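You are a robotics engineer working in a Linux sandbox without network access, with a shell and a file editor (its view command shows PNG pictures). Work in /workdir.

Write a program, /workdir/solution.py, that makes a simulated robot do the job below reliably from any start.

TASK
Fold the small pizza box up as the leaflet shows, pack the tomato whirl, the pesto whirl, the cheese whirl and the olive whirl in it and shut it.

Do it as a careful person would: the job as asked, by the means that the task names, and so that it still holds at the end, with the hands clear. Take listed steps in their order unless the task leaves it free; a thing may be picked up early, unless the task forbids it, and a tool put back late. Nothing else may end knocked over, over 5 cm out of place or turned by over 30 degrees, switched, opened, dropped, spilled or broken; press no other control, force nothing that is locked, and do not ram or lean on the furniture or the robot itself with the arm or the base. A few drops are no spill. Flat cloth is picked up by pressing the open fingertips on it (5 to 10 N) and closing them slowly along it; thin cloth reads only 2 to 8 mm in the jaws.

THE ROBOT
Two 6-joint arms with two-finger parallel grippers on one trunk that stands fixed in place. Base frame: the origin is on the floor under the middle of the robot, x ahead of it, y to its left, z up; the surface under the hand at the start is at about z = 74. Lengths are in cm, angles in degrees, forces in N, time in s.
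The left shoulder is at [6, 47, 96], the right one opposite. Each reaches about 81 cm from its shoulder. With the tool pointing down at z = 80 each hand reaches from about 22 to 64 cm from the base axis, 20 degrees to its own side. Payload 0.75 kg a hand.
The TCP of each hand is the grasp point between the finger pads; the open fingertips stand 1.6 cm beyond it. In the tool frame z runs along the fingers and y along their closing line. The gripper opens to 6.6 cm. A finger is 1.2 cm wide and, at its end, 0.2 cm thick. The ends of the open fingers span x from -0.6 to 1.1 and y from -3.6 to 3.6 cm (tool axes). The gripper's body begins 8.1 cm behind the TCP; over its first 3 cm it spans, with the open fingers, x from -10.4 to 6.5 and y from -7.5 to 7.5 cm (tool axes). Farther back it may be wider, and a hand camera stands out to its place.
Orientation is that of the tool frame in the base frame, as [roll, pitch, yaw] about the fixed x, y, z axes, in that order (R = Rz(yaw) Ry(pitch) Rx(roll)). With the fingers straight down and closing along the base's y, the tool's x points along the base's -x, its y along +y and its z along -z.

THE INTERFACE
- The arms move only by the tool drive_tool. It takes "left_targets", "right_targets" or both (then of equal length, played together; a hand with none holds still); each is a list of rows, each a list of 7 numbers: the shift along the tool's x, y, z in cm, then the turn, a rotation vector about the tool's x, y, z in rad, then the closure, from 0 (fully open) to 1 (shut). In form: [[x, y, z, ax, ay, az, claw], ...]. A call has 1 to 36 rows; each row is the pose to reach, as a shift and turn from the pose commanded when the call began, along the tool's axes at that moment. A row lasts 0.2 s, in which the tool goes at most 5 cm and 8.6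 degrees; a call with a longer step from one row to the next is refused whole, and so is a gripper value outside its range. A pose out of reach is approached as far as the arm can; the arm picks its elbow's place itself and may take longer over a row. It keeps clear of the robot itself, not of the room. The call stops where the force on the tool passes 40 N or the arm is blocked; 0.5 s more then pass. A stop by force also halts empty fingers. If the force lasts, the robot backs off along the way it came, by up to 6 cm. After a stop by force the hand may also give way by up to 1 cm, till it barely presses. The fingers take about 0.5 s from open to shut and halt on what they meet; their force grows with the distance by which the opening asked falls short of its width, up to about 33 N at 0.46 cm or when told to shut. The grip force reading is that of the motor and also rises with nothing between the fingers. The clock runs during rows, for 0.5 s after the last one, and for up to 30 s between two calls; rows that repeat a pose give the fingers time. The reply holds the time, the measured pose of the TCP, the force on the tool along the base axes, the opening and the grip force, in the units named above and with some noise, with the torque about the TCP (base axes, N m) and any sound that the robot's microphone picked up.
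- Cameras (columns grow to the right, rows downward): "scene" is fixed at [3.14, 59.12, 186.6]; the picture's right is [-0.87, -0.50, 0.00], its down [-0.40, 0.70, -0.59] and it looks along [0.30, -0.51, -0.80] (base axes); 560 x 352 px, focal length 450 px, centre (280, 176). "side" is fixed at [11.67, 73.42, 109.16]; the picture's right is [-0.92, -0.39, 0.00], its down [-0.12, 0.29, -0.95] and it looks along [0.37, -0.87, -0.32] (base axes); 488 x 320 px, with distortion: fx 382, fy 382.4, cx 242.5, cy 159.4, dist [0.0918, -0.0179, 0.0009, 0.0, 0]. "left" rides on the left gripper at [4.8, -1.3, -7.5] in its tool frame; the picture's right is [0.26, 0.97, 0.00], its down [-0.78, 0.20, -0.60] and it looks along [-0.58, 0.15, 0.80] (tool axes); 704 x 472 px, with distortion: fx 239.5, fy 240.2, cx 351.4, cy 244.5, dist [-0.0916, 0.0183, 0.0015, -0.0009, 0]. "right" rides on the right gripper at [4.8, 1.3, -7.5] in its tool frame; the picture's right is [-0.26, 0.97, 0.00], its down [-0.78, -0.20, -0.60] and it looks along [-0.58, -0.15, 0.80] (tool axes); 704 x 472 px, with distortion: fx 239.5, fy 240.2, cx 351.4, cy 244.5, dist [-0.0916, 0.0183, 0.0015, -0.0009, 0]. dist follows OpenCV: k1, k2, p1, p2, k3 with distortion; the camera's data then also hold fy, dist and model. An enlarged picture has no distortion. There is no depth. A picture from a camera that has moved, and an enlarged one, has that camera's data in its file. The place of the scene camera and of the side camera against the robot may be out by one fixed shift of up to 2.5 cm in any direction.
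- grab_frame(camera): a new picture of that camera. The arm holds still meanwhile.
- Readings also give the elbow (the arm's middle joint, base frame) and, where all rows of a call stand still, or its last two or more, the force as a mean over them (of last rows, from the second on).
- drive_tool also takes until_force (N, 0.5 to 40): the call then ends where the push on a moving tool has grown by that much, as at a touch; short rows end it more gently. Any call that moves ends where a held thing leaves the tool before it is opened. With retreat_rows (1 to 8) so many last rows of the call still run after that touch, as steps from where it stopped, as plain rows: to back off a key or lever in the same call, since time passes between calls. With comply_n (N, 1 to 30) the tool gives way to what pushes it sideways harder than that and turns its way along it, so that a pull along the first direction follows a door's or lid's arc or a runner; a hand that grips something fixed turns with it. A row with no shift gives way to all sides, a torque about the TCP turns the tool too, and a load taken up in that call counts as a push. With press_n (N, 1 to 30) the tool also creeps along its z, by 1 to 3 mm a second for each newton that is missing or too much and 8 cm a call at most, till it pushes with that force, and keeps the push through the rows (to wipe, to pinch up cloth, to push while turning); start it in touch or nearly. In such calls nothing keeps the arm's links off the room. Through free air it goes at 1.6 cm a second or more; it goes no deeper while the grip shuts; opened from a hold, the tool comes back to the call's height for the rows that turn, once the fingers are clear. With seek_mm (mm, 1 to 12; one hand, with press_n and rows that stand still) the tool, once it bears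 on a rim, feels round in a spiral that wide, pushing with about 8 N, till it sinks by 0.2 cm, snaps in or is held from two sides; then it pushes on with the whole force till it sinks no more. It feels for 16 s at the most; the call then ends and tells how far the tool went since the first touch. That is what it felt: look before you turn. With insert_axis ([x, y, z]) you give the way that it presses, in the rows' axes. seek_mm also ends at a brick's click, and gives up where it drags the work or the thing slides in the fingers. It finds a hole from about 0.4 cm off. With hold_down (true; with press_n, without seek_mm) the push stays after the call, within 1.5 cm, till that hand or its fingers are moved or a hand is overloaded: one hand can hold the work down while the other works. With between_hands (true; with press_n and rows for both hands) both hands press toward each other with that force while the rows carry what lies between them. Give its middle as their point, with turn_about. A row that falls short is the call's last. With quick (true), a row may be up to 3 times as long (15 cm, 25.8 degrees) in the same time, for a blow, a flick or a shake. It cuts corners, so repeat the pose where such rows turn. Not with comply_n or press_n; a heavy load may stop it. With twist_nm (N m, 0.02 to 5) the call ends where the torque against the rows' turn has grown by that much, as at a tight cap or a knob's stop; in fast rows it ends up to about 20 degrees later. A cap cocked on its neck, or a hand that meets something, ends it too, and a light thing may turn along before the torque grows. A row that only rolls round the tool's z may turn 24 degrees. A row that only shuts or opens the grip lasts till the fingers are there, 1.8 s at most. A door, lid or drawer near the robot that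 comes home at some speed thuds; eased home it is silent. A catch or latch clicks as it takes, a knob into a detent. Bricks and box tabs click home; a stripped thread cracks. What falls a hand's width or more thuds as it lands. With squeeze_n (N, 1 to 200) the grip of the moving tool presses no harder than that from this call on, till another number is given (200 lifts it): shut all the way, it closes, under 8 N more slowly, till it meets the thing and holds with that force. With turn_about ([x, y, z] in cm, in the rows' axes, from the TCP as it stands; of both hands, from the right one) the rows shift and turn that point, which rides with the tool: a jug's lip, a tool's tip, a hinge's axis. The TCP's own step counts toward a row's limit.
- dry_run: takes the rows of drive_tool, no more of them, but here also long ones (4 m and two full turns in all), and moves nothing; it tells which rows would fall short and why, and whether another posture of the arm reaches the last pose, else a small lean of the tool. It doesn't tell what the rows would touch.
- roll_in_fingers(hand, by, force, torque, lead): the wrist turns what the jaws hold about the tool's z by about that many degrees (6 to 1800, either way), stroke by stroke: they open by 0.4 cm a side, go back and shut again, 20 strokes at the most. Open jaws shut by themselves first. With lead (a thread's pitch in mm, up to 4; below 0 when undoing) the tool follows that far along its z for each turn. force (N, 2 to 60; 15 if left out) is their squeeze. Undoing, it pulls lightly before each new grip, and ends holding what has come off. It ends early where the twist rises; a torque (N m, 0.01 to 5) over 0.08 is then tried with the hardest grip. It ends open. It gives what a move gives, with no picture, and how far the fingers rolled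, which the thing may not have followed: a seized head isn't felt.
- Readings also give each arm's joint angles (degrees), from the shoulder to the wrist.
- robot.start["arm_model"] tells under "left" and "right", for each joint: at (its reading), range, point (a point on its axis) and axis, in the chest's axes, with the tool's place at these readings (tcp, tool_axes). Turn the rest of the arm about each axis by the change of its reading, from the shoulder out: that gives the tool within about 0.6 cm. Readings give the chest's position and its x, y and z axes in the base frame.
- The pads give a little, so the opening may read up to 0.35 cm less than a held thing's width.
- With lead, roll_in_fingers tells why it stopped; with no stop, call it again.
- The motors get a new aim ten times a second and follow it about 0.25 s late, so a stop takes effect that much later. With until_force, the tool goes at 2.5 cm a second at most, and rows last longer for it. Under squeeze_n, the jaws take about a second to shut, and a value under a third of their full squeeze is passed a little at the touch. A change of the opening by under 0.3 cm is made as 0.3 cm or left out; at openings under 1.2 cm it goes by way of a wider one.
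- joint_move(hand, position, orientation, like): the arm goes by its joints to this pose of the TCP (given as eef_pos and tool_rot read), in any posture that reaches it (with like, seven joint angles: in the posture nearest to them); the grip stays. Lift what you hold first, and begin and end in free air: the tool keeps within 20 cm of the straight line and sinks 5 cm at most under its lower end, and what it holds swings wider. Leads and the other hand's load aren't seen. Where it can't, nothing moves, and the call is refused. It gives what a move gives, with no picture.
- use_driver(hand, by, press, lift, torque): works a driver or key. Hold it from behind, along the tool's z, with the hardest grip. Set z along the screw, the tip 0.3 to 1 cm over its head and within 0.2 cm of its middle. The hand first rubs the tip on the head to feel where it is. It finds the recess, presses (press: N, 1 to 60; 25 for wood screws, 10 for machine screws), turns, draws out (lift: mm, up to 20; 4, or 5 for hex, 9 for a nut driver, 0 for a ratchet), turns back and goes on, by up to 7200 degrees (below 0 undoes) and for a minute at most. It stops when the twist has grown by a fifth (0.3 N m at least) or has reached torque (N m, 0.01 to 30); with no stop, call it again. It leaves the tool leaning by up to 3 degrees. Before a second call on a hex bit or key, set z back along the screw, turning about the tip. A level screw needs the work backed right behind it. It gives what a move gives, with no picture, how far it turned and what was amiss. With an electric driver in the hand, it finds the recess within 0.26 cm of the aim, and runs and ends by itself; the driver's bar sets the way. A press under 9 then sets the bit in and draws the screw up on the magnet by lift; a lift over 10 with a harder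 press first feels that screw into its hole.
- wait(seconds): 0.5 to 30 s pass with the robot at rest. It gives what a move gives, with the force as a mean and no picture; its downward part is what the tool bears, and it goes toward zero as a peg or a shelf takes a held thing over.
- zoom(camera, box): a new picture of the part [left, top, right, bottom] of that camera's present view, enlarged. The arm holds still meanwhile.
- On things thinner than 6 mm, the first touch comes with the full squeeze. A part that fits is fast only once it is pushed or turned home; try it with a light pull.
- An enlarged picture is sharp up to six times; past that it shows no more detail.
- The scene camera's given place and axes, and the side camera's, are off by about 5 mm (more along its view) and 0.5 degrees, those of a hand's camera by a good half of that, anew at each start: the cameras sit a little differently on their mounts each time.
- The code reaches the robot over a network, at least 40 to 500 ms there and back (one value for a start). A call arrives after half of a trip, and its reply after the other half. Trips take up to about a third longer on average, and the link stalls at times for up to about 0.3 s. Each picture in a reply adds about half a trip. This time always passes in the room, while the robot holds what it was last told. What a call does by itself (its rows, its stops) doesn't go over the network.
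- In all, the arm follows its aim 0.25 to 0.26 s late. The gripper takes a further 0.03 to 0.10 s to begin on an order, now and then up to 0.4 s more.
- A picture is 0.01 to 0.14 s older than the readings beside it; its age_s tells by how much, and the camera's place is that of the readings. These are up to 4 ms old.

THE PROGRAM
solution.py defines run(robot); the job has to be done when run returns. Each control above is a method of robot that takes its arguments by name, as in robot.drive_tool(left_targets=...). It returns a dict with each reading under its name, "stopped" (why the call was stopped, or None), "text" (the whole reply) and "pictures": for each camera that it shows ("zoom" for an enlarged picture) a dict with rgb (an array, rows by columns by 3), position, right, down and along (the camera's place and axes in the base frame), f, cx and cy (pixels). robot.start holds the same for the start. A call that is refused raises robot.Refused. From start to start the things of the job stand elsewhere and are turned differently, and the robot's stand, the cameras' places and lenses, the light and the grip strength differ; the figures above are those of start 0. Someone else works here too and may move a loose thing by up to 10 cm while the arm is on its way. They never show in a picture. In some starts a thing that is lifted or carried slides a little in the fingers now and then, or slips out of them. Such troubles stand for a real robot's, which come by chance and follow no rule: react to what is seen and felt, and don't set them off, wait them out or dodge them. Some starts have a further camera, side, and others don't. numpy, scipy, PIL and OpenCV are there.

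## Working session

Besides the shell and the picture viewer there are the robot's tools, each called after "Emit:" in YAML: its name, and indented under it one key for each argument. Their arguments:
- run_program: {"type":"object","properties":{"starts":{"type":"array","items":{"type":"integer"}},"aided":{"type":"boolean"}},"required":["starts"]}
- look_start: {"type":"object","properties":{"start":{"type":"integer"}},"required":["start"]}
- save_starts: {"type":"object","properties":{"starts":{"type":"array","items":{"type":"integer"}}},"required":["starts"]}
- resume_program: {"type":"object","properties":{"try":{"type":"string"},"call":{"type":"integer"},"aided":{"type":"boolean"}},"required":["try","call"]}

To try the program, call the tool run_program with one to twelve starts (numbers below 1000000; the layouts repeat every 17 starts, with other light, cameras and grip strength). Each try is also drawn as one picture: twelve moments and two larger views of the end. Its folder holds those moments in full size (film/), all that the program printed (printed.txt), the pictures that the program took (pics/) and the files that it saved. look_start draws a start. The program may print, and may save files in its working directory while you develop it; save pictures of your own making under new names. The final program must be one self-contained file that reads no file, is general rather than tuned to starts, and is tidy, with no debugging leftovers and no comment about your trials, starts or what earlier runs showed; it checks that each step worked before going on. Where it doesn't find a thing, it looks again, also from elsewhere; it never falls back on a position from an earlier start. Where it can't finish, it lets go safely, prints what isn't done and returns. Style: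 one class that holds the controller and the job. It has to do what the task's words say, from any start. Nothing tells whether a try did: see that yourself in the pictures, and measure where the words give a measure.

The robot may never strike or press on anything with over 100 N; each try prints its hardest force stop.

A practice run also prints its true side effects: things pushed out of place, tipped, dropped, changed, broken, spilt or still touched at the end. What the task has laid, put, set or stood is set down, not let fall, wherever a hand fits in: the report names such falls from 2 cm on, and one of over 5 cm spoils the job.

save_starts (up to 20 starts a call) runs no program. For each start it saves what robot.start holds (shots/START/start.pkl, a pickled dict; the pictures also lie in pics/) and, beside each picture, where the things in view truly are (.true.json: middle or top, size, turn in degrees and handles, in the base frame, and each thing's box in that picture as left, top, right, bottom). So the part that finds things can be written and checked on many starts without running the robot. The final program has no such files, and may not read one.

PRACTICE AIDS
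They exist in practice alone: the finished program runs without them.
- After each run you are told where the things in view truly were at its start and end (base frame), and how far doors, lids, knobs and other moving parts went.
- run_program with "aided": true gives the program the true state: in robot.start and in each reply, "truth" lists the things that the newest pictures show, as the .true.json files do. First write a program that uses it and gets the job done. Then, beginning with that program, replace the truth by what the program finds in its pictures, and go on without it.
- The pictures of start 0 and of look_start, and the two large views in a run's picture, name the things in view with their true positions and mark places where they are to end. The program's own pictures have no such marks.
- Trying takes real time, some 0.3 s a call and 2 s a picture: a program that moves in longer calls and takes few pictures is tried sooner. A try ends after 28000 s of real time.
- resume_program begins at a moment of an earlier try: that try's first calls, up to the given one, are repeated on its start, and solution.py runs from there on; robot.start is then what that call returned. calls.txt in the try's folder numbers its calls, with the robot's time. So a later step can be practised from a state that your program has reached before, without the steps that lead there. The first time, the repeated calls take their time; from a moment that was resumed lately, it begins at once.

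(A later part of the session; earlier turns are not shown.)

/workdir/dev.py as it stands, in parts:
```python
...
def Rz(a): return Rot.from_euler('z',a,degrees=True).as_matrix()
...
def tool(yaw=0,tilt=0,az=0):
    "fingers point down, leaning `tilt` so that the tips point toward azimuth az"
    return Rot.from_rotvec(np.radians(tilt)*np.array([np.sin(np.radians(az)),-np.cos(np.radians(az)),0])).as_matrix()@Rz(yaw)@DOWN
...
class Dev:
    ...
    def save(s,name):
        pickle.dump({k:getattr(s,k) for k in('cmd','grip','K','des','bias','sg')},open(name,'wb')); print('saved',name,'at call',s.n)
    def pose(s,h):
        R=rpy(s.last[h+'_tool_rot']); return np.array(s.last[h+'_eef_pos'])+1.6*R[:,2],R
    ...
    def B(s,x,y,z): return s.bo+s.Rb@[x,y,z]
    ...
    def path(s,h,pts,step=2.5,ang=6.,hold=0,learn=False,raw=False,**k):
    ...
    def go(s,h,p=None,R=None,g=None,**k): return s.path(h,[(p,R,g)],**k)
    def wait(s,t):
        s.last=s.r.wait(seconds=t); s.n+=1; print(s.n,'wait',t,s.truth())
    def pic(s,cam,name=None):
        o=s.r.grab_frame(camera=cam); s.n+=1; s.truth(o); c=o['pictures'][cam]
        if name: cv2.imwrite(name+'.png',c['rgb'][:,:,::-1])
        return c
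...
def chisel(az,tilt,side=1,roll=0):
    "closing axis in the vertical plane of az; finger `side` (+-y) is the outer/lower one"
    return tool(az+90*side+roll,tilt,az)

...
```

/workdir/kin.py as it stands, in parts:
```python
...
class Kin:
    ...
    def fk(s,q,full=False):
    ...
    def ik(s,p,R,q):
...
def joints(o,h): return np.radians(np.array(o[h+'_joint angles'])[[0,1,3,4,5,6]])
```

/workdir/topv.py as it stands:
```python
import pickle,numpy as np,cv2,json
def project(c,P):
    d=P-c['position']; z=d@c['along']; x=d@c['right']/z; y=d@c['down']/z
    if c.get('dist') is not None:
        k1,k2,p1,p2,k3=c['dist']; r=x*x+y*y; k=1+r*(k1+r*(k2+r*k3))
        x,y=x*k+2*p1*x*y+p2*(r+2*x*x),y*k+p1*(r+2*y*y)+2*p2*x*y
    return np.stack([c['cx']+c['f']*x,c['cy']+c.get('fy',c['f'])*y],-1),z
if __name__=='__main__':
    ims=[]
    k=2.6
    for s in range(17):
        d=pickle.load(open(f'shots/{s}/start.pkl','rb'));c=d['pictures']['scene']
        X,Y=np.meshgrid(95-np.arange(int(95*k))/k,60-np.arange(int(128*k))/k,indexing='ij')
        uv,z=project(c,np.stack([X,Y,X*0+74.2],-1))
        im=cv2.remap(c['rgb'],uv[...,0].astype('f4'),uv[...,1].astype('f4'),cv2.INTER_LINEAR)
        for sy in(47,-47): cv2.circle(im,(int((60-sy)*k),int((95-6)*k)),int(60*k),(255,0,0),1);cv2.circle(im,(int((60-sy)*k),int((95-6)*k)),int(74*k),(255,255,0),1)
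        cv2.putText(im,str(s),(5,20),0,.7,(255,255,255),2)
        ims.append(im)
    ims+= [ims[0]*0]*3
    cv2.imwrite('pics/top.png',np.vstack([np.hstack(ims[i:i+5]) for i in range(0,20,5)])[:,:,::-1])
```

View /workdir/pics/m.png

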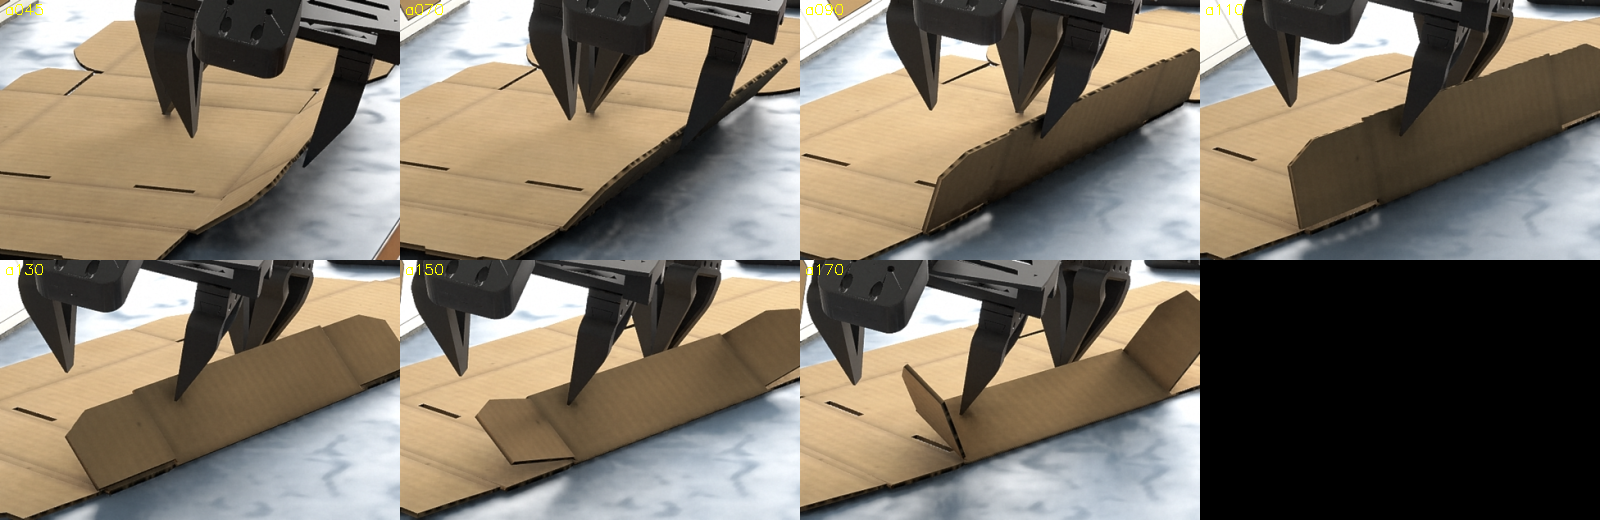

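```bash
cd /workdir
cat > solution.py <<'E'
import sys
sys.path.insert(0,'/workdir')
from dev import *
up=np.array([0,0,1.])
class Fold:
    def __init__(s,d,h,C,n,L,sd,part):
        s.d,s.h,s.L,s.sd,s.part=d,h,L,sd,part; s.Cb=np.array([*C,0.]); s.nb=np.array([*n,0.]); s.fix()
    def fix(s):
        d=s.d; s.C=d.B(*s.Cb); s.n=d.Rb@s.nb; s.az=np.degrees(np.arctan2(s.n[1],s.n[0]))
    def P(s,c,z,phi,w):
        f=np.radians(phi)
        return s.C+s.n*(c-w/2*np.cos(f))+up*(z+w/2*np.sin(f)),chisel(s.az,-phi,s.sd)
    def G(s,pts,tag='',**k):
        d=s.d; d.quiet=True
        o=d.path(s.h,[(*s.P(*p[:4]),p[4]) for p in pts],**k); t,Rm=d.pose(s.h); w=o[s.h+'_opening']
        a=t+Rm@[0,w/2*s.sd,0]-s.C; b=t-Rm@[0,w/2*s.sd,0]-s.C
        if tag: print(f"  {tag} phi {pts[-1][2]:.0f} out({a@s.n:.2f},{a[2]:.2f}) in({b@s.n:.2f},{b[2]:.2f}) w {w} ({pts[-1][3]:.1f}) gf {o[s.h+'_grip_force']} Fz {o[s.h+'_force'][2]:.0f} box {(d.B(*s.Cb)-s.C)@s.n:.1f} a={s.a():.0f}")
        return w,b[2]
    def a(s): return s.d.T[s.part]['now']
    def stage(s,phi1,sq=8,press=.9,hold=0,cmax=4.8,amax=150):
        s.fix(); th=np.radians(s.a()); L=s.L
        c=min(6.6-L*np.cos(th)-.7,cmax); print('stage from',s.a(),'c',round(c,2))
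        s.G([(c,7,0,6.6,0)]); s.G([(c,1.5,0,6.6,0)],learn=True)
        w=min(c+L*np.cos(th)+.15,6.6)
        s.G([(c,.3-press,0,6.6,0)],'down',step=.5)
        s0=L*np.sin(th)-.15
        s.G([(c,.3-press,0,w,1)],'shut',squeeze_n=sq,hold=2)
        for f in np.arange(5,phi1+1,10):
            r=np.radians(f); al=np.arcsin(min((s0+c*np.sin(r))/L,1)); w=L*np.cos(al)+c*np.cos(r)
            wm,_=s.G([(c,.3-press,f,w,1)],'roll',ang=3)
        s.G([(c,.3-press,f,wm,1)],'end',hold=2)
        if hold: s.d.wait(hold)
        s.G([(c,.3-press*.5,f,wm,0),(c,.3-press*.5,0,6.6,0)],'back',ang=6)
        s.G([(c,7,0,6.6,0)],'up')
@guard
def run(robot):
    d=Dev(robot,'/workdir/runs/019_start7/s2.pkl'); B=d.B
    d.pic('side'); side=d.pic('side')
    F=Fold(d,'left',(8.15,0),(-1,0),5.1,1,'right side')
    for i in range(3): F.stage(35)
    F.stage(35,hold=25)
    d.save('s2.pkl')
E
```

```text
(no output)
```

Emit:
resume_program:
  try: "019_start7"
  call: 15
  aided: true

```text
start 7: the program ran to its end; ended at 95 s after 42 calls; force stops 0; side effects: wj box right side is still touched; picture: runs/021_start7/film.png
truly, at the start (base frame, cm): small pizza box middle [41.1, 7.8, 74.1], turned -177.0 degrees; tomato whirl middle [35.7, -35.6, 75.5], turned -81.0 degrees; small pizza box inside top [41.1, 7.7, 74.3], turned -177.0 degrees; pesto whirl middle [37.1, -44.1, 75.5], turned -11.0 degrees; cheese whirl middle [44.2, -34.2, 75.5], turned 59.0 degrees; olive whirl middle [45.6, -42.7, 75.5], turned 129.0 degrees; small pizza box right back ear middle [31.0, -3.9, 74.1], turned to 0.0 degrees (shut 90.0, open 0.0); small pizza box right side middle [30.4, 7.3, 74.1], turned to -0.0 degrees (shut 90.0, open 0.0); small pizza box back wall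 middle [41.7, -3.4, 74.1], turned to -0.0 degrees (shut 90.0, open 0.0); small pizza box right lid wing middle [32.6, -14.9, 74.1], turned to 0.0 degrees (shut 90.0, open 0.0); small pizza box lid middle [42.2, -14.1, 74.1], turned to 0.0 degrees (shut 90.0, open 0.0); small pizza box right front ear middle [29.8, 18.5, 74.1], turned to -0.0 degrees (shut 90.0, open 0.0); small pizza box left back ear middle [52.4, -2.8, 74.1], turned to 0.0 degrees (shut 90.0, open 0.0); small pizza box front wall middle [40.5, 19.0, 74.1], turned to -0.0 degrees (shut 90.0, open 0.0); small pizza box left side middle [51.8, 8.4, 74.1], turned to -0.0 degrees (shut 90.0, open 0.0); small baking tray middle [40.7, -39.2, 74.5], turned -81.0 degrees
truly, at the end (base frame, cm): small pizza box middle [47.4, 6.4, 74.1], turned -175.0 degrees; tomato whirl middle [35.7, -35.6, 75.5], turned -81.0 degrees; small pizza box inside top [47.4, 6.2, 74.3], turned -175.0 degrees; pesto whirl middle [37.1, -44.1, 75.5], turned -11.0 degrees; cheese whirl middle [44.2, -34.2, 75.5], turned 59.0 degrees; olive whirl middle [45.6, -42.7, 75.5], turned 129.0 degrees; small pizza box right side middle [38.8, 5.6, 76.7], turned to 79.3 degrees (shut 90.0, open 0.0); small pizza box right front ear middle [37.8, 16.8, 76.7], turned to 0.0 degrees (shut 90.0, open 0.0); small pizza box right back ear middle [39.8, -5.5, 76.7], turned to 0.1 degrees (shut 90.0, open 0.0); small pizza box front wall middle [46.4, 17.6, 74.2], turned to 0.1 degrees (shut 90.0, open 0.0); small pizza box back wall middle [48.4, -4.8, 74.1], turned to 0.0 degrees (shut 90.0, open 0.0); small pizza box wall top middle [46.2, 20.4, 74.2], turned to -0.1 degrees (shut 90.0, open 0.0); small pizza box inner wall middle [45.9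, 23.3, 74.2], turned to -0.0 degrees (shut 90.0, open 0.0); small pizza box left side middle [58.1, 7.3, 74.2], turned to 0.2 degrees (shut 90.0, open 0.0); small pizza box left front ear middle [57.1, 18.5, 74.2], turned to 0.3 degrees (shut 90.0, open 0.0); small pizza box left back ear middle [59.1, -3.8, 74.2], turned to 0.4 degrees (shut 90.0, open 0.0)
truly, parts that move: small pizza box right back ear turns from 90 (shut) to 0 (open) degrees: 0 at the start, 0 to 0.1 on the way, 0.1 at the end; small pizza box right side turns from 90 (shut) to 0 (open) degrees: -0 at the start, -0 to 79.3 on the way, 79.3 at the end; small pizza box back wall turns from 90 (shut) to 0 (open) degrees: -0 at the start, -0 to 0.1 on the way, 0 at the end; small pizza box right lid wing turns from 90 (shut) to 0 (open) degrees: 0 at the start, 0 to 0.1 on the way, 0.1 at the end; small pizza box lid turns from 90 (shut) to 0 (open) degrees: 0 at the start, 0 to 0 on the way, 0 at the end; small pizza box right front ear turns from 90 (shut) to 0 (open) degrees: -0 at the start, -0 to -0 on the way, 0 at the end; small pizza box left back ear turns from 90 (shut) to 0 (open) degrees: 0 at the start, 0 to 0.4 on the way, 0.4 at the end; small pizza box front wall turns from 90 (shut) to 0 (open) degrees: -0 at the start, -0 to 0.2 on the way, 0.1 at the end
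```

```bash
cd /workdir; cat runs/021*/log.txt
```

```text
stage from 16.0 c 1.0
  down phi 0 out(-5.49,0.31) in(1.02,0.35) w 6.51 (6.6) gf 0.1 Fz 22 box 0.3 a=16
  shut phi 0 out(-4.43,0.30) in(1.25,0.34) w 5.68 (6.0) gf 6.9 Fz 16 box 0.5 a=16
  roll phi 5 out(-4.30,0.81) in(1.31,0.34) w 5.63 (5.9) gf 6.8 Fz 17 box 0.5 a=23
  roll phi 15 out(-4.02,1.72) in(1.32,0.32) w 5.52 (5.8) gf 6.8 Fz 16 box 0.5 a=35
  roll phi 25 out(-3.61,2.43) in(1.03,0.30) w 5.1 (5.7) gf 4.7 Fz 14 box 0.5 a=45
  roll phi 35 out(-3.26,2.92) in(0.51,0.26) w 4.62 (5.6) gf 6.6 Fz 16 box 0.6 a=53
  end phi 35 out(-3.05,2.97) in(0.70,0.29) w 4.61 (4.6) gf 6.5 Fz 17 box 0.8 a=53
  back phi 0 out(-5.12,0.34) in(1.48,0.38) w 6.6 (6.6) gf 0.1 Fz -1 box 1.6 a=25
  up phi 0 out(-5.46,6.59) in(1.14,6.61) w 6.6 (6.6) gf 0.0 Fz -8 box 1.5 a=25
stage from 25.2 c 1.29
  down phi 0 out(-4.89,0.30) in(1.63,0.34) w 6.52 (6.6) gf 0.1 Fz 17 box 0.2 a=25
  shut phi 0 out(-4.36,0.29) in(1.67,0.35) w 6.03 (6.0) gf 6.6 Fz 14 box 0.2 a=26
  roll phi 5 out(-4.23,0.81) in(1.70,0.34) w 5.94 (5.9) gf 6.7 Fz 14 box 0.2 a=33
  roll phi 15 out(-3.83,1.71) in(1.52,0.33) w 5.52 (5.8) gf 4.7 Fz 13 box 0.2 a=46
  roll phi 25 out(-3.45,2.27) in(0.58,0.36) w 4.47 (5.6) gf 3.2 Fz 8 box 0.5 a=54
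  roll phi 35 out(-2.95,2.75) in(0.55,0.29) w 4.27 (5.3) gf 6.3 Fz 10 box 0.7 a=62
  end phi 35 out(-2.68,2.77) in(0.78,0.32) w 4.24 (4.3) gf 6.3 Fz 14 box 1.0 a=62
  back phi 0 out(-5.14,0.34) in(1.46,0.38) w 6.6 (6.6) gf 0.0 Fz -2 box 1.6 a=31
  up phi 0 out(-5.46,6.64) in(1.14,6.62) w 6.6 (6.6) gf 0.1 Fz -7 box 1.5 a=31
stage from 31.0 c 1.53
  down phi 0 out(-5.07,0.33) in(1.44,0.33) w 6.51 (6.6) gf 0.1 Fz 18 box 0.1 a=31
  shut phi 0 out(-4.07,0.30) in(1.56,0.34) w 5.63 (6.0) gf 6.3 Fz 14 box 0.2 a=31
  roll phi 5 out(-3.87,0.80) in(1.55,0.35) w 5.44 (5.9) gf 6.1 Fz 13 box 0.3 a=39
  roll phi 15 out(-3.51,1.56) in(1.13,0.33) w 4.8 (5.7) gf 3.5 Fz 12 box 0.3 a=51
  roll phi 25 out(-3.12,1.99) in(0.51,0.29) w 4.01 (5.4) gf 5.7 Fz 10 box 0.6 a=58
  roll phi 35 out(-2.52,2.59) in(0.67,0.33) w 3.91 (5.1) gf 6.0 Fz 12 box 0.8 a=69
  end phi 35 out(-2.20,2.61) in(1.00,0.33) w 3.92 (3.9) gf 6.9 Fz 14 box 1.1 a=69
  back phi 0 out(-4.83,0.37) in(1.77,0.39) w 6.6 (6.6) gf 0.1 Fz -2 box 1.8 a=36
  up phi 0 out(-5.16,6.71) in(1.44,6.67) w 6.6 (6.6) gf 0.1 Fz -7 box 1.7 a=36
stage from 35.8 c 1.76
  down phi 0 out(-4.64,0.30) in(1.90,0.36) w 6.54 (6.6) gf 0.1 Fz 15 box 0.2 a=36
  shut phi 0 out(-3.43,0.29) in(1.92,0.35) w 5.35 (6.0) gf 3.7 Fz 10 box 0.2 a=42
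  roll phi 5 out(-3.02,0.66) in(1.59,0.33) w 4.63 (5.9) gf 3.2 Fz 10 box 0.2 a=53
  roll phi 15 out(-2.41,1.14) in(0.63,0.33) w 3.15 (5.6) gf 2.3 Fz 8 box 0.5 a=67
  roll phi 25 out(-1.93,1.53) in(0.57,0.35) w 2.77 (5.2) gf 5.4 Fz 8 box 0.6 a=78
   UNREACHABLE [38.38  5.96 74.71] 1.03 [ 42.33  70.    32.95  23.58  98.61 136.17]
    try: f(robot)
         ~^^^^^^^
  File "solution.py", line 41, in run
    F.stage(35,hold=25)
    ~~~~~~~^^^^^^^^^^^^
  File "solution.py", line 30, in stage
    wm,_=s.G([(c,.3-press,f,w,1)],'roll',ang=3)
         ~~~^^^^^^^^^^^^^^^^^^^^^^^^^^^^^^^^^^^
  File "solution.py", line 15, in G
    o=d.path(s.h,[(*s.P(*p[:4]),p[4]) for p in pts],**k); t,Rm=d.pose(s.h); w=o[s.h+'_opening']
  File "/workdir/dev.py", line 53, in path
    if e>.5: print('   UNREACHABLE',p,round(e,2),np.degrees(qn)); raise Stop()
                                                                  ^^^^^^^^^^^^
dev.Stop
```

```bash
cd /workdir; head -3 runs/021*/calls.txt | cut -c1-200; tail -2 runs/021*/calls.txt | cut -c1-200; wc -l runs/021*/calls.txt; python3 - <<'E'
import pickle,json,numpy as np
for s in range(17):
    d=pickle.load(open(f'shots/{s}/start.pkl','rb'));T={}
    for c in d['pictures']:
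        for t in json.load(open(f'shots/{s}/pics/000_{c}.true.json'))['things']: T[t['name']]=t
    b=T.get('small pizza box'); t=T.get('small baking tray')
    print(s,b and (b['centre'][:2],b['yaw']),t and (t['centre'][:2],t['yaw']),'side' in d['pictures'] and np.round(d['pictures']['side']['position']),np.round(d['left_eef_pos']),np.round(d['right_eef_pos']))
E
```

```text
1 3.9 s drive_tool
2 5.7 s drive_tool
3 6.9 s drive_tool
56 93.3 s drive_tool
57 95.1 s drive_tool
57 runs/021_start7/calls.txt
0 ([33.2, 11.5], -151.0) None [ 12.  73. 109.] [29.  0. 94.] [ 37. -30. 103.]
1 ([41.1, 13.0], 175.0) ([52.0, -32.8], -99.0) [ -7. 144. 129.] [ 29.  -0. 101.] [ 35. -30.  99.]
2 ([53.0, 21.6], 158.0) ([45.7, -36.3], -121.0) [ -0.  80. 119.] [ 29.   4. 104.] [ 35. -36.  99.]
3 ([38.6, 13.1], -157.0) ([49.2, -33.4], -89.0) [  -9. -102.  138.] [ 29.   4. 107.] [ 42. -35. 105.]
4 ([46.3, 12.1], -178.0) ([38.1, -42.5], -92.0) [  8. -94. 104.] [ 29.  -0. 106.] [ 30. -37. 106.]
5 ([44.0, 12.7], 172.0) ([39.2, -39.3], -115.0) [ 15.  77. 118.] [ 29.   2. 106.] [ 34. -40. 100.]
6 ([41.1, 9.7], 151.0) ([32.4, -37.2], -98.0) [ 16.  79. 116.] [29. -2. 99.] [ 32. -34. 100.]
7 ([41.1, 7.8], -177.0) ([40.7, -39.2], -81.0) [  2. 105. 112.] [29. -3. 94.] [ 34. -36. 106.]
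8 ([43.1, 11.3], 174.0) ([36.9, -43.0], -85.0) [ 13.  77. 109.] [29.  0. 94.] [ 26. -37. 103.]
9 ([44.3, 6.6], -179.0) ([36.3, -42.5], -96.0) [ 23.  73. 109.] [29. -3. 94.] [ 30. -46. 101.]
10 ([35.1, 14.5], -177.0) None [ 56.  73. 123.] [ 29.   2. 105.] [ 24. -78.  97.]
11 ([49.6, 9.8], 175.0) ([33.7, -38.5], -92.0) [ -2.  69. 122.] [35.  1. 98.] [ 30. -34.  99.]
12 ([49.4, 20.4], 172.0) ([44.9, -34.4], -88.0) [   1. -111.  140.] [ 35.   4. 102.] [ 33. -26. 104.]
13 ([33.2, 10.9], -160.0) ([34.7, -38.9], -116.0) [-31.  47. 121.] [29. -1. 94.] [ 30. -37. 103.]
14 ([33.1, 11.2], 161.0) ([32.1, -43.5], -93.0) [ -6. -87. 124.] [ 29.  -0. 103.] [ 33. -46. 103.]
15 ([31.0, 19.3], -108.0) None [ 54. -79. 105.] [ 33.  13. 102.] [ 38. -23. 103.]
16 ([35.6, 9.7], 173.0) None [ 28. -97. 106.] [29. -1. 94.] [ 30. -41. 104.]
```

View /workdir/pics/top.png

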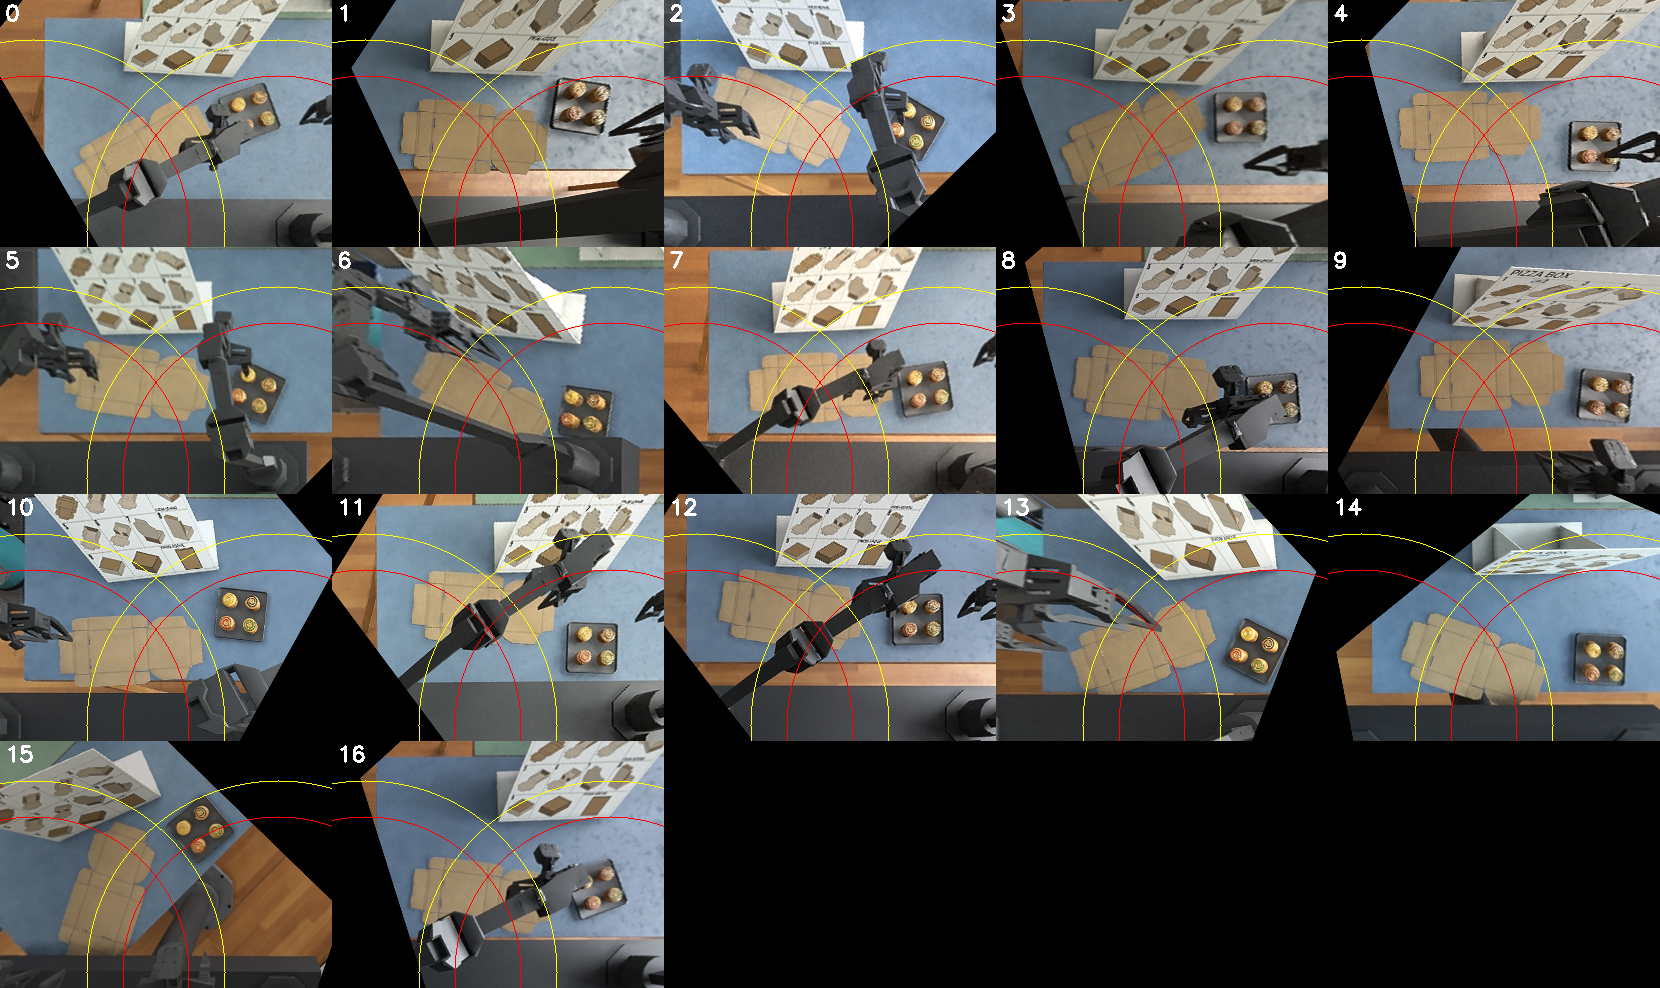

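```bash
cd /workdir; cat > prim.py <<'E'
from dev import *
up=np.array([0,0,1.])
def wrap(a): return (a+180)%360-180
def drag(d,h,xy,yaw,at=(0,0),ty=90):
    for i in range(3):
        e=np.array([*xy,74.])-d.bo; dy=wrap(yaw-d.yaw)
        if np.linalg.norm(e)<1 and abs(dy)<3: return
        R=tool(ty+d.yaw-180); p=d.B(*at,0)
        d.quiet=True
        d.go(h,p+8*up,R,0); d.go(h,p+1.5*up,learn=True); d.go(h,p-.2*up,step=.5)
        q=np.array([*xy,74.])+Rz(yaw)@[*at,0]
        d.go(h,q-.2*up,Rz(dy)@R,step=.7,ang=3); d.quiet=False; d.go(h,q+8*up)
class Fold:
    def __init__(s,d,h,C,n,L,sd,part):
        s.d,s.h,s.L,s.sd,s.part=d,h,L,sd,part; s.Cb=np.array([*C,0.]); s.nb=np.array([*n,0.]); s.fix()
    def fix(s):
        d=s.d; s.C=d.B(*s.Cb); s.n=d.Rb@s.nb; s.az=np.degrees(np.arctan2(s.n[1],s.n[0]))
    def P(s,c,z,phi,w):
        f=np.radians(phi)
        return s.C+s.n*(c-w/2*np.cos(f))+up*(z+w/2*np.sin(f)),chisel(s.az,-phi,s.sd)
    def G(s,pts,tag='',**k):
        d=s.d; d.quiet=True
        o=d.path(s.h,[(*s.P(*p[:4]),p[4]) for p in pts],**k); t,Rm=d.pose(s.h); w=o[s.h+'_opening']
        a=t+Rm@[0,w/2*s.sd,0]-s.C; b=t-Rm@[0,w/2*s.sd,0]-s.C
        if tag: print(f"  {tag} phi {pts[-1][2]:.0f} out({a@s.n:.1f},{a[2]:.1f}) in({b@s.n:.1f},{b[2]:.1f}) w {w} ({pts[-1][3]:.1f}) gf {o[s.h+'_grip_force']} Fz {o[s.h+'_force'][2]:.0f} box {(d.B(*s.Cb)-s.C)@s.n:.1f} a={s.a():.0f}")
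        return w,a[2]
    def a(s): return sum(s.d.T[p]['now'] for p in s.part.split('+'))
    def leave(s,c,f,w,press):
        s.G([(c,.3-press*.5,f,w,0)],hold=1,squeeze_n=200); s.G([(c,1,f,6.6,0),(c,7,min(f,10),6.6,0)],'up')
    def lift(s,phi1=50,sq=8,press=1.1):
        s.fix(); L=s.L; print(s.part,'lift'); c=6.54-L-.7; t=6.6*np.sin(np.radians(8))
        s.G([(c,5+t,-8,6.6,0)]); s.G([(c,1.2+t,-8,6.6,0)],learn=True); z=s.G([(c,t-.4,-8,6.6,0)],'touch',step=.5)[1]
        c+=1.2; s.G([(c,t+z-.15,-8,6.6,0)],step=.3)
        s.G([(c,.3-press,-3,6.6,0)],ang=2)
        w,_=s.G([(c,.3-press,-3,6.6,1)],'shut',squeeze_n=sq,hold=3)
        ce=w-L
        for f in(10,30,phi1):
            r=np.radians(f); w=np.sqrt(L*L-(ce*np.sin(r))**2)+ce*np.cos(r)
            wm,_=s.G([(c,.3-press,f,w,1)],'roll',ang=3)
            if wm<w-2.5: break
        s.leave(c,f,wm,press)
    def stick(s,phi1=50,sq=6,press=1.1):
        s.fix(); th=np.radians(s.a()); L=s.L
        c=6.6-L*np.cos(th)-.7; print(s.part,'stick from',s.a(),'c',round(c,2))
        s.G([(c,7,0,6.6,0)]); s.G([(c,1.5,0,6.6,0)],learn=True)
        w=min(c+L*np.cos(th)+.15,6.6)
        s.G([(c,.3-press,0,6.6,0)],step=.5)
        s0=L*np.sin(th)-.15
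        s.G([(c,.3-press,0,w,1)],'shut',squeeze_n=sq,hold=2)
        for f in(15,30,phi1):
            r=np.radians(f); al=np.arcsin(min((s0+c*np.sin(r))/L,1)); w=L*np.cos(al)+c*np.cos(r)
            wm,_=s.G([(c,.3-press,f,w,1)],'roll',ang=3)
        s.leave(c,f,wm,press)
    def gap(s,c,th,f):
        th,f=np.radians([th,f]); r=np.linspace(0,s.L,100)
        x=-r*np.cos(th)-.15*np.sin(th)-c; z=r*np.sin(th)-.15*np.cos(th)-.15
        u=-x*np.cos(f)+z*np.sin(f); v=x*np.sin(f)+z*np.cos(f)
        return u[v>=0].max()
    def over(s,th1,fm=40,sq=20,press=1.1,hold=0):
        s.fix(); th=s.a(); L=s.L
        c=min(6.6-L*np.cos(np.radians(th))-.7,L+.3); print(s.part,'over from',th,'c',round(c,2))
        s.G([(c,7,0,6.6,0)]); s.G([(c,1.5,0,6.6,0)],learn=True)
        s.G([(c,.3-press,0,6.6,0)],step=.5)
        pts=[]
        for t in np.linspace(th,th1,16):
            f=float(np.clip((t-max(th,65))*.8,0,fm)); w=s.gap(c,t,f); pts.append((c,.3-press,f,w,float(np.clip(1-w/6.6,0,1))))
        for i in range(0,16,4): wm,_=s.G(pts[i:i+4],'over',ang=4,squeeze_n=sq,hold=1)
        if hold: s.d.wait(hold)
        s.leave(c,f,wm,press)
E
cat > solution.py <<'E'
import sys
sys.path.insert(0,'/workdir')
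from prim import *
@guard
def run(robot):
    d=Dev(robot); B=d.B
    drag(d,'left',(39,16),180)
    for k,part in((1,'right side'),(-1,'left side')):
        F=Fold(d,'left',(8.15*k,-2),(-k,0),5.1,k,part)
        for i in range(3):
            if F.a()<10: F.lift()
        for i in range(3):
            if 10<F.a()<39: F.stick()
        F.over(130,hold=25*(k<0)); F.over(148)
        drag(d,'left',(39,16),180)
        d.save(f's{k}.pkl')
E
```

```text
(no output)
```

Emit:
run_program:
  starts: [7]
  aided: true

```text
start 7: the program ran to its end; ended at 99 s after 58 calls; force stops 6, the hardest at 46 N; side effects: wj box is still touched; picture: runs/022_start7/film.png
truly, at the start (base frame, cm): small pizza box middle [41.1, 7.8, 74.1], turned -177.0 degrees; tomato whirl middle [35.7, -35.6, 75.5], turned -81.0 degrees; small pizza box inside top [41.1, 7.7, 74.3], turned -177.0 degrees; pesto whirl middle [37.1, -44.1, 75.5], turned -11.0 degrees; cheese whirl middle [44.2, -34.2, 75.5], turned 59.0 degrees; olive whirl middle [45.6, -42.7, 75.5], turned 129.0 degrees; small pizza box right back ear middle [31.0, -3.9, 74.1], turned to 0.0 degrees (shut 90.0, open 0.0); small pizza box right side middle [30.4, 7.3, 74.1], turned to -0.0 degrees (shut 90.0, open 0.0); small pizza box back wall middle [41.7, -3.4, 74.1], turned to -0.0 degrees (shut 90.0, open 0.0); small pizza box right lid wing middle [32.6, -14.9, 74.1], turned to 0.0 degrees (shut 90.0, open 0.0); small pizza box lid middle [42.2, -14.1, 74.1], turned to 0.0 degrees (shut 90.0, open 0.0); small pizza box right front ear middle [29.8, 18.5, 74.1], turned to -0.0 degrees (shut 90.0, open 0.0); small pizza box left back ear middle [52.4, -2.8, 74.1], turned to 0.0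 degrees (shut 90.0, open 0.0); small pizza box front wall middle [40.5, 19.0, 74.1], turned to -0.0 degrees (shut 90.0, open 0.0); small pizza box left side middle [51.8, 8.4, 74.1], turned to -0.0 degrees (shut 90.0, open 0.0); small baking tray middle [40.7, -39.2, 74.5], turned -81.0 degrees
truly, at the end (base frame, cm): small pizza box middle [41.4, 16.7, 74.1], turned -172.0 degrees; tomato whirl middle [35.7, -35.6, 75.5], turned -81.0 degrees; small pizza box inside top [41.4, 16.6, 74.3], turned -172.0 degrees; pesto whirl middle [37.1, -44.1, 75.5], turned -11.0 degrees; cheese whirl middle [44.2, -34.2, 75.5], turned 59.0 degrees; olive whirl middle [45.6, -42.7, 75.5], turned 129.0 degrees; small pizza box right side middle [31.7, 15.4, 76.1], turned to 49.9 degrees (shut 90.0, open 0.0); small pizza box right front ear middle [30.2, 26.5, 76.1], turned to 0.0 degrees (shut 90.0, open 0.0); small pizza box front wall middle [39.9, 27.8, 74.2], turned to 0.1 degrees (shut 90.0, open 0.0); small pizza box right back ear middle [33.3, 4.3, 76.1], turned to 0.0 degrees (shut 90.0, open 0.0); small pizza box wall top middle [39.5, 30.7, 74.2], turned to -0.1 degrees (shut 90.0, open 0.0); small pizza box back wall middle [43.0, 5.6, 74.1], turned to 0.0 degrees (shut 90.0, open 0.0); small pizza box inner wall middle [39.1, 33.5, 74.2], turned to -0.1 degrees (shut 90.0, open 0.0); small pizza box left side middle [52.0, 18.2, 74.2], turned to 0.5 degrees (shut 90.0, open 0.0); small pizza box left front ear middle [50.5, 29.3, 74.2], turned to 0.2 degrees (shut 90.0, open 0.0); small pizza box left back ear middle [53.6, 7.1, 74.2], turned to 0.1 degrees (shut 90.0, open 0.0)
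truly, parts that move: small pizza box right back ear turns from 90 (shut) to 0 (open) degrees: 0 at the start, 0 to 0.2 on the way, 0 at the end; small pizza box right side turns from 90 (shut) to 0 (open) degrees: -0 at the start, -0 to 128.9 on the way, 49.9 at the end; small pizza box back wall turns from 90 (shut) to 0 (open) degrees: -0 at the start, -2.7 to 2.7 on the way, 0 at the end; small pizza box right lid wing turns from 90 (shut) to 0 (open) degrees: 0 at the start, 0 to 1.1 on the way, 1.1 at the end; small pizza box lid turns from 90 (shut) to 0 (open) degrees: 0 at the start, 0 to 0 on the way, 0 at the end; small pizza box right front ear turns from 90 (shut) to 0 (open) degrees: -0 at the start, -0 to 0.9 on the way, 0 at the end; small pizza box left back ear turns from 90 (shut) to 0 (open) degrees: 0 at the start, 0 to 1 on the way, 0.1 at the end; small pizza box front wall turns from 90 (shut) to 0 (open) degrees: -0 at the start, -0.1 to 1.8 on the way, 0.1 at the end
```

```bash
cd /workdir; cat runs/022*/log.txt
```

```text
5 l tip [ 0.68 -3.65  8.04] err [-0.1   0.13  0.04] F [-2  2 -7] 6.6  | 40.1,12.3,-175  
10 l tip [ 0.4  -1.9   7.81] err [-0.27  0.06 -0.19] F [-1  1 -7] 6.6  | 39.8,14.1,-176  
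15 l tip [ 0.35 -0.96  7.75] err [-0.18 -0.02 -0.25] F [-2  2 -8] 6.6  | 39.6,15.1,-176  
right side lift
  touch phi -8 out(-5.8,0.0) in(0.7,1.0) w 6.6 (6.6) gf 0.0 Fz 20 box 0.0 a=0
   !! ['stopped in row 3 (left hand): the force on the tool passed its limit at 40 N (the readings are from after the stop); the commanded pose is now the measured one']
20 l tip [10.2  -1.79  0.23] err [0.69 0.21 1.21] F [ 3 -5  5] 6.6 stopped in row 3 (left hand):  | 39.6,15.1,-176  
   !! ['stopped in row 3 (left hand): the force on the tool passed its limit at 46 N (the readings are from after the stop); the commanded pose is now the measured one']
21 l tip [10.36 -1.71  0.18] err [0.85 0.29 1.16] F [-2  3  4] 6.21 stopped in row 3 (left hand):  | 39.6,15.1,-176  
  shut phi -3 out(-5.3,0.0) in(0.9,0.4) w 6.21 (6.6) gf 2.0 Fz 4 box 0.0 a=0
  roll phi 10 out(-3.7,1.1) in(2.2,0.3) w 5.94 (6.2) gf 6.2 Fz 29 box 1.3 a=13
  roll phi 30 out(-2.7,3.0) in(2.3,0.3) w 5.72 (6.0) gf 6.5 Fz 27 box 1.4 a=37
  roll phi 50 out(-1.3,4.2) in(2.2,0.2) w 5.3 (5.7) gf 6.0 Fz 27 box 1.4 a=60
  up phi 10 out(-4.1,7.3) in(2.4,6.3) w 6.58 (6.6) gf 0.0 Fz -5 box -0.5 a=26
right side stick from 26.2 c 1.32
  shut phi 0 out(-3.3,0.2) in(1.4,0.3) w 4.66 (6.0) gf 0.0 Fz 25 box 1.9 a=10
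  roll phi 15 out(-3.0,1.5) in(1.4,0.4) w 4.53 (5.8) gf 4.2 Fz 20 box 2.0 a=16
  roll phi 30 out(-1.6,1.5) in(0.3,0.4) w 2.25 (5.4) gf 0.0 Fz 8 box 0.9 a=17
  roll phi 50 out(-0.4,0.9) in(-0.4,0.9) w 0.0 (4.9) gf 11.0 Fz 5 box 0.3 a=20
   !! ['stopped in row 2 (left hand): the force on the tool passed its limit at 40 N (the readings are from after the stop); the commanded pose is now the measured one']
34 l tip [ 7.88 -1.38  2.08] err [0.65 1.03 2.33] F [10 -6 -2] 4.47 stopped in row 2 (left hand):  | 39.6,15.4,-172 1 bw=1 lbe=1 rs=20
  up phi 10 out(-5.8,8.2) in(0.6,7.0) w 6.57 (6.6) gf 0.4 Fz -4 box -3.2 a=20
right side stick from 19.8 c 1.1
   !! ["left hand out of reach, approached as far as the arm can: row 3 (row 3: the arm would meet the robot's body; short by 0.8 cm and 0.0 degrees)"]
  shut phi 0 out(-4.6,0.7) in(0.8,0.7) w 5.39 (6.0) gf 0.3 Fz 4 box -0.0 a=26
  roll phi 15 out(-3.3,2.0) in(-0.1,1.2) w 3.31 (5.8) gf 5.9 Fz 6 box 1.2 a=37
  roll phi 30 out(-2.6,3.0) in(0.2,1.4) w 3.24 (5.6) gf 4.2 Fz 4 box 1.1 a=52
  roll phi 50 out(-1.5,4.0) in(0.6,1.5) w 3.22 (5.2) gf 3.6 Fz 6 box 1.1 a=72
  up phi 10 out(-5.4,9.8) in(1.1,8.7) w 6.6 (6.6) gf 0.1 Fz -3 box 1.6 a=34
right side stick from 33.6 c 1.65
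  shut phi 0 out(-3.7,0.2) in(1.7,0.3) w 5.44 (6.0) gf 3.9 Fz 22 box 0.2 a=38
  roll phi 15 out(-2.5,1.3) in(1.8,0.3) w 4.38 (5.6) gf 5.6 Fz 17 box 0.2 a=68
  roll phi 30 out(-1.3,1.8) in(1.5,0.3) w 3.23 (5.1) gf 2.5 Fz 16 box 0.2 a=93
  roll phi 50 out(-0.1,0.8) in(0.3,0.3) w 0.73 (4.3) gf 2.5 Fz 8 box 0.1 a=129
   !! ['stopped in row 2 (left hand): the force on the tool passed its limit at 45 N (the readings are from after the stop); the commanded pose is now the measured one']
52 l tip [ 9.09 -2.24  2.  ] err [1.63 0.28 1.97] F [1 2 8] 4.6 stopped in row 2 (left hand):  | 38.2,16.9,-171 3 bw=1 fw=1 ls=1 rs=82
  up phi 10 out(-4.2,6.0) in(2.3,5.0) w 6.59 (6.6) gf 0.1 Fz -5 box 1.8 a=66
right side over from 65.5 c 3.79
   !! ['stopped in row 5 (left hand): the force on the tool passed its limit at 40 N (the readings are from after the stop); the commanded pose is now the measured one']
56 l tip [ 9.14 -1.92  0.25] err [-0.63  0.4   1.05] F [-3  3  5] 6.53 stopped in row 5 (left hand):  | 41.4,16.8,-172  rs=50
   !! ['stopped in row 3 (left hand): the force on the tool passed its limit at 40 N (the readings are from after the stop); the commanded pose is now the measured one']
57 l tip [ 8.86 -1.95  0.39] err [-0.42  0.48  0.68] F [ 3 -4  4] 5.97 stopped in row 3 (left hand):  | 41.4,16.7,-172  rs=50
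  over phi 10 out(-1.6,0.5) in(4.3,0.3) w 5.97 (5.7) gf 0.0 Fz 4 box 2.1 a=50
queeze_n=sq,hold=1)
                                 ~~~^^^^^^^^^^^^^^^^^^^^^^^^^^^^^^^^^^^^^^^^^^^^^
  File "/workdir/prim.py", line 23, in G
    o=d.path(s.h,[(*s.P(*p[:4]),p[4]) for p in pts],**k); t,Rm=d.pose(s.h); w=o[s.h+'_opening']
  File "/workdir/dev.py", line 60, in path
    o=s.r.drive_tool(**{h+'_targets':rows},**k); s.n+=1; s.last=o
           ~~~~~~~~~~~~^^
Refused: row 1 steps farther than a row can; nothing moved
```

```bash
cd /workdir; cat runs/007_start4/solution.py; python3 - <<'E'
import pickle
d=pickle.load(open('runs/007_start4/lag.pkl','rb'))
print(type(d),len(d)); 
x=d[0] if isinstance(d,(list,tuple)) else d
def show(x,k=0):
    if isinstance(x,dict): print(' '*k,{a:type(b).__name__ for a,b in x.items()})
    elif isinstance(x,(list,tuple)) and k<3: print(' '*k,len(x)); [show(y,k+1) for y in x[:5]]
    else: print(' '*k,type(x))
show(x)
E
```

```text
import sys,os
sys.path.insert(0,'/workdir')
from lib0 import *
from kin import *
from topv import project
import pickle
def tool(yaw=0,tilt=0,az=0):
    return Rot.from_rotvec(np.radians(tilt)*np.array([np.sin(np.radians(az)),-np.cos(np.radians(az)),0])).as_matrix()@Rot.from_euler('z',yaw,degrees=True).as_matrix()@DOWN
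def run(robot):
    sys.stdout=open('log.txt','w',buffering=1)
    d=Dev(robot)
    for h in d.cmd: d.cmd[h]=(d.cmd[h][0],DOWN)
    d.go('right',[30,-45,105])
    d.go('left',[45,35,110])
    d.go('left',[35,70,110])
    c=robot.start['pictures']['scene']
    b=robot.start['truth'][0];a=np.radians(b['yaw']);Rb=Rot.from_euler('z',a).as_matrix();o=np.array(b['centre'])
    pics=[]
    for y0 in(-22,-7,8,22):
        uv,_=project(c,np.array([[x,y,.2] for x in(-15,15) for y in(y0-1,y0+16)])@Rb.T+o)
        pics.append(robot.zoom(camera='scene',box=[int(v) for v in np.clip([*uv.min(0),*uv.max(0)],0,[560,352,560,352])])['pictures']['zoom'])
    pickle.dump((b,pics),open('outline.pkl','wb'))
    d.go('left',[40,35,105])
    rng=np.random.default_rng(0);data=[]
    for h,c0,az in(('left',[40,12,92],-45),('right',[36,-10,92],45)):
        K=Kin(robot.start['arm_model'][h])
        if h=='right': d.go('left',[35,45,105],DOWN)
        for i in range(30):
            p=c0+rng.uniform(-1,1,3)*[5,7,6] if i%3==0 else d.cmd[h][0]+rng.uniform(-1,1,3)*(2.5 if i%3==1 else .6)
            R=tool(rng.uniform(-60,60),rng.uniform(10,45),az+rng.uniform(-30,30)) if i%3==0 else d.cmd[h][1]
            q0=joints(d.last,h)
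            o=d.go(h,p,R)
            q=joints(o,h); qc,e=K.ik(p,R,q); pf,Rf=K.fk(q)
            print('   dq',np.round(np.degrees(q-q0),1),'lag',np.round(np.degrees(qc-q),2),round(e,2),'fkerr',np.round(pf-o[h+'_eef_pos'],2))
            pic=robot.grab_frame(camera=h)['pictures'][h] if i%3==0 else None
            data.append((h,p,R,q0,o,pic))
    pickle.dump((robot.start,data),open('lag.pkl','wb'))
<class 'tuple'> 2
 {'stopped': 'NoneType', 'text': 'str', 'time_s': 'float', 'left_eef_pos': 'list', 'left_tool_rot': 'list', 'left_force': 'list', 'left_wrist_torque': 'list', 'left_opening': 'float', 'left_grip_force': 'float', 'left_joint angles': 'list', 'left_elbow': 'list', 'right_eef_pos': 'list', 'right_tool_rot': 'list', 'right_force': 'list', 'right_wrist_torque': 'list', 'right_opening': 'float', 'right_grip_force': 'float', 'right_joint angles': 'list', 'right_elbow': 'list', 'chest position': 'list', 'chest axes': 'list', 'truth': 'list', 'pictures': 'dict', 'arm_model': 'dict'}
```

```bash
cd /workdir; python3 - <<'E'
import pickle,numpy as np
from kin import *
np.set_printoptions(suppress=True,precision=2,linewidth=200)
st,data=pickle.load(open('runs/007_start4/lag.pkl','rb'))
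for hh in('left','right'):
    K=Kin(st['arm_model'][hh]);A=[];B=[];D=[]
    for h,p,R,q0,o,pic in data:
        if h!=hh or o['stopped']: continue
        q=joints(o,h);qc,e=K.ik(p,R,q)
        if e>.1 or np.abs(qc-q).max()>.06: continue
        _,_,J,_=K.fk(q,True)
        tau=J.T@np.r_[np.array(o[h+'_force'])/100,o[h+'_wrist_torque']]
        A.append(np.degrees(qc-q));B.append(tau);D.append(np.degrees(q-q0))
    A=np.array(A);B=np.array(B);D=np.array(D)
    for j in range(6):
        k,b=np.polyfit(A[:,j],-B[:,j],1); r=-B[:,j]-k*A[:,j]-b
        big=np.abs(D[:,j])>1
        print(hh,j,'Nm/deg %.3f Nm/rad %.0f off %.2f res %.3f'%(k,k*57.3,b,r.std()),'lag+',A[big&(D[:,j]>0),j].mean().round(2),A[big&(D[:,j]>0),j].std().round(2),'lag-',A[big&(D[:,j]<0),j].mean().round(2),A[big&(D[:,j]<0),j].std().round(2),'tau+',-B[big&(D[:,j]>0),j].mean().round(2),B[big&(D[:,j]>0),j].std().round(2),'tau-',-B[big&(D[:,j]<0),j].mean().round(2))
print(np.degrees(K.rng).T)
E
```

```text
left 0 Nm/deg 0.426 Nm/rad 24 off -0.18 res 0.445 lag+ 0.28 0.1 lag- -0.05 0.14 tau+ 0.02 0.53 tau- -0.27
left 1 Nm/deg 0.601 Nm/rad 34 off -0.53 res 1.109 lag+ 1.11 0.17 lag- -1.07 0.23 tau+ 0.35 0.94 tau- -1.46
left 2 Nm/deg 5.279 Nm/rad 302 off 0.08 res 1.247 lag+ 0.3 0.47 lag- -0.53 0.09 tau+ 2.09 2.04 tau- -3.25
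left 3 Nm/deg -0.087 Nm/rad -5 off -0.08 res 0.209 lag+ -0.36 0.42 lag- -1.24 0.52 tau+ -0.08 0.22 tau- 0.0
left 4 Nm/deg -1.390 Nm/rad -80 off -0.90 res 1.439 lag+ -0.19 0.15 lag- -0.71 0.29 tau+ -0.6 1.56 tau- 0.21
left 5 Nm/deg -0.057 Nm/rad -3 off 0.03 res 0.040 lag+ 0.76 0.51 lag- 0.19 0.43 tau+ -0.0 0.04 tau- 0.03
right 0 Nm/deg 1.373 Nm/rad 79 off 0.01 res 0.486 lag+ 0.17 0.1 lag- -0.28 0.11 tau+ 0.36 0.53 tau- -0.46
right 1 Nm/deg 0.557 Nm/rad 32 off 0.01 res 1.306 lag+ 0.34 0.15 lag- -1.79 0.14 tau+ 0.06 1.21 tau- -2.3
right 2 Nm/deg 5.311 Nm/rad 304 off -0.14 res 1.021 lag+ 0.52 0.1 lag- -0.62 0.24 tau+ 2.85 0.63 tau- -3.5
right 3 Nm/deg -0.053 Nm/rad -3 off 0.04 res 0.158 lag+ 0.32 0.35 lag- -0.2 0.3 tau+ 0.05 0.07 tau- 0.0
right 4 Nm/deg -2.557 Nm/rad -147 off -1.40 res 1.422 lag+ -0.09 0.18 lag- -0.82 0.22 tau+ -1.53 0.94 tau- 0.57
right 5 Nm/deg 0.016 Nm/rad 1 off -0.01 res 0.046 lag+ 0.49 0.23 lag- -0.13 0.32 tau+ -0.01 0.03 tau- -0.02
[[-175. -104.    2. -175. -105. -175.]
 [ 175.   70.  178.  175.  126.  175.]]
```

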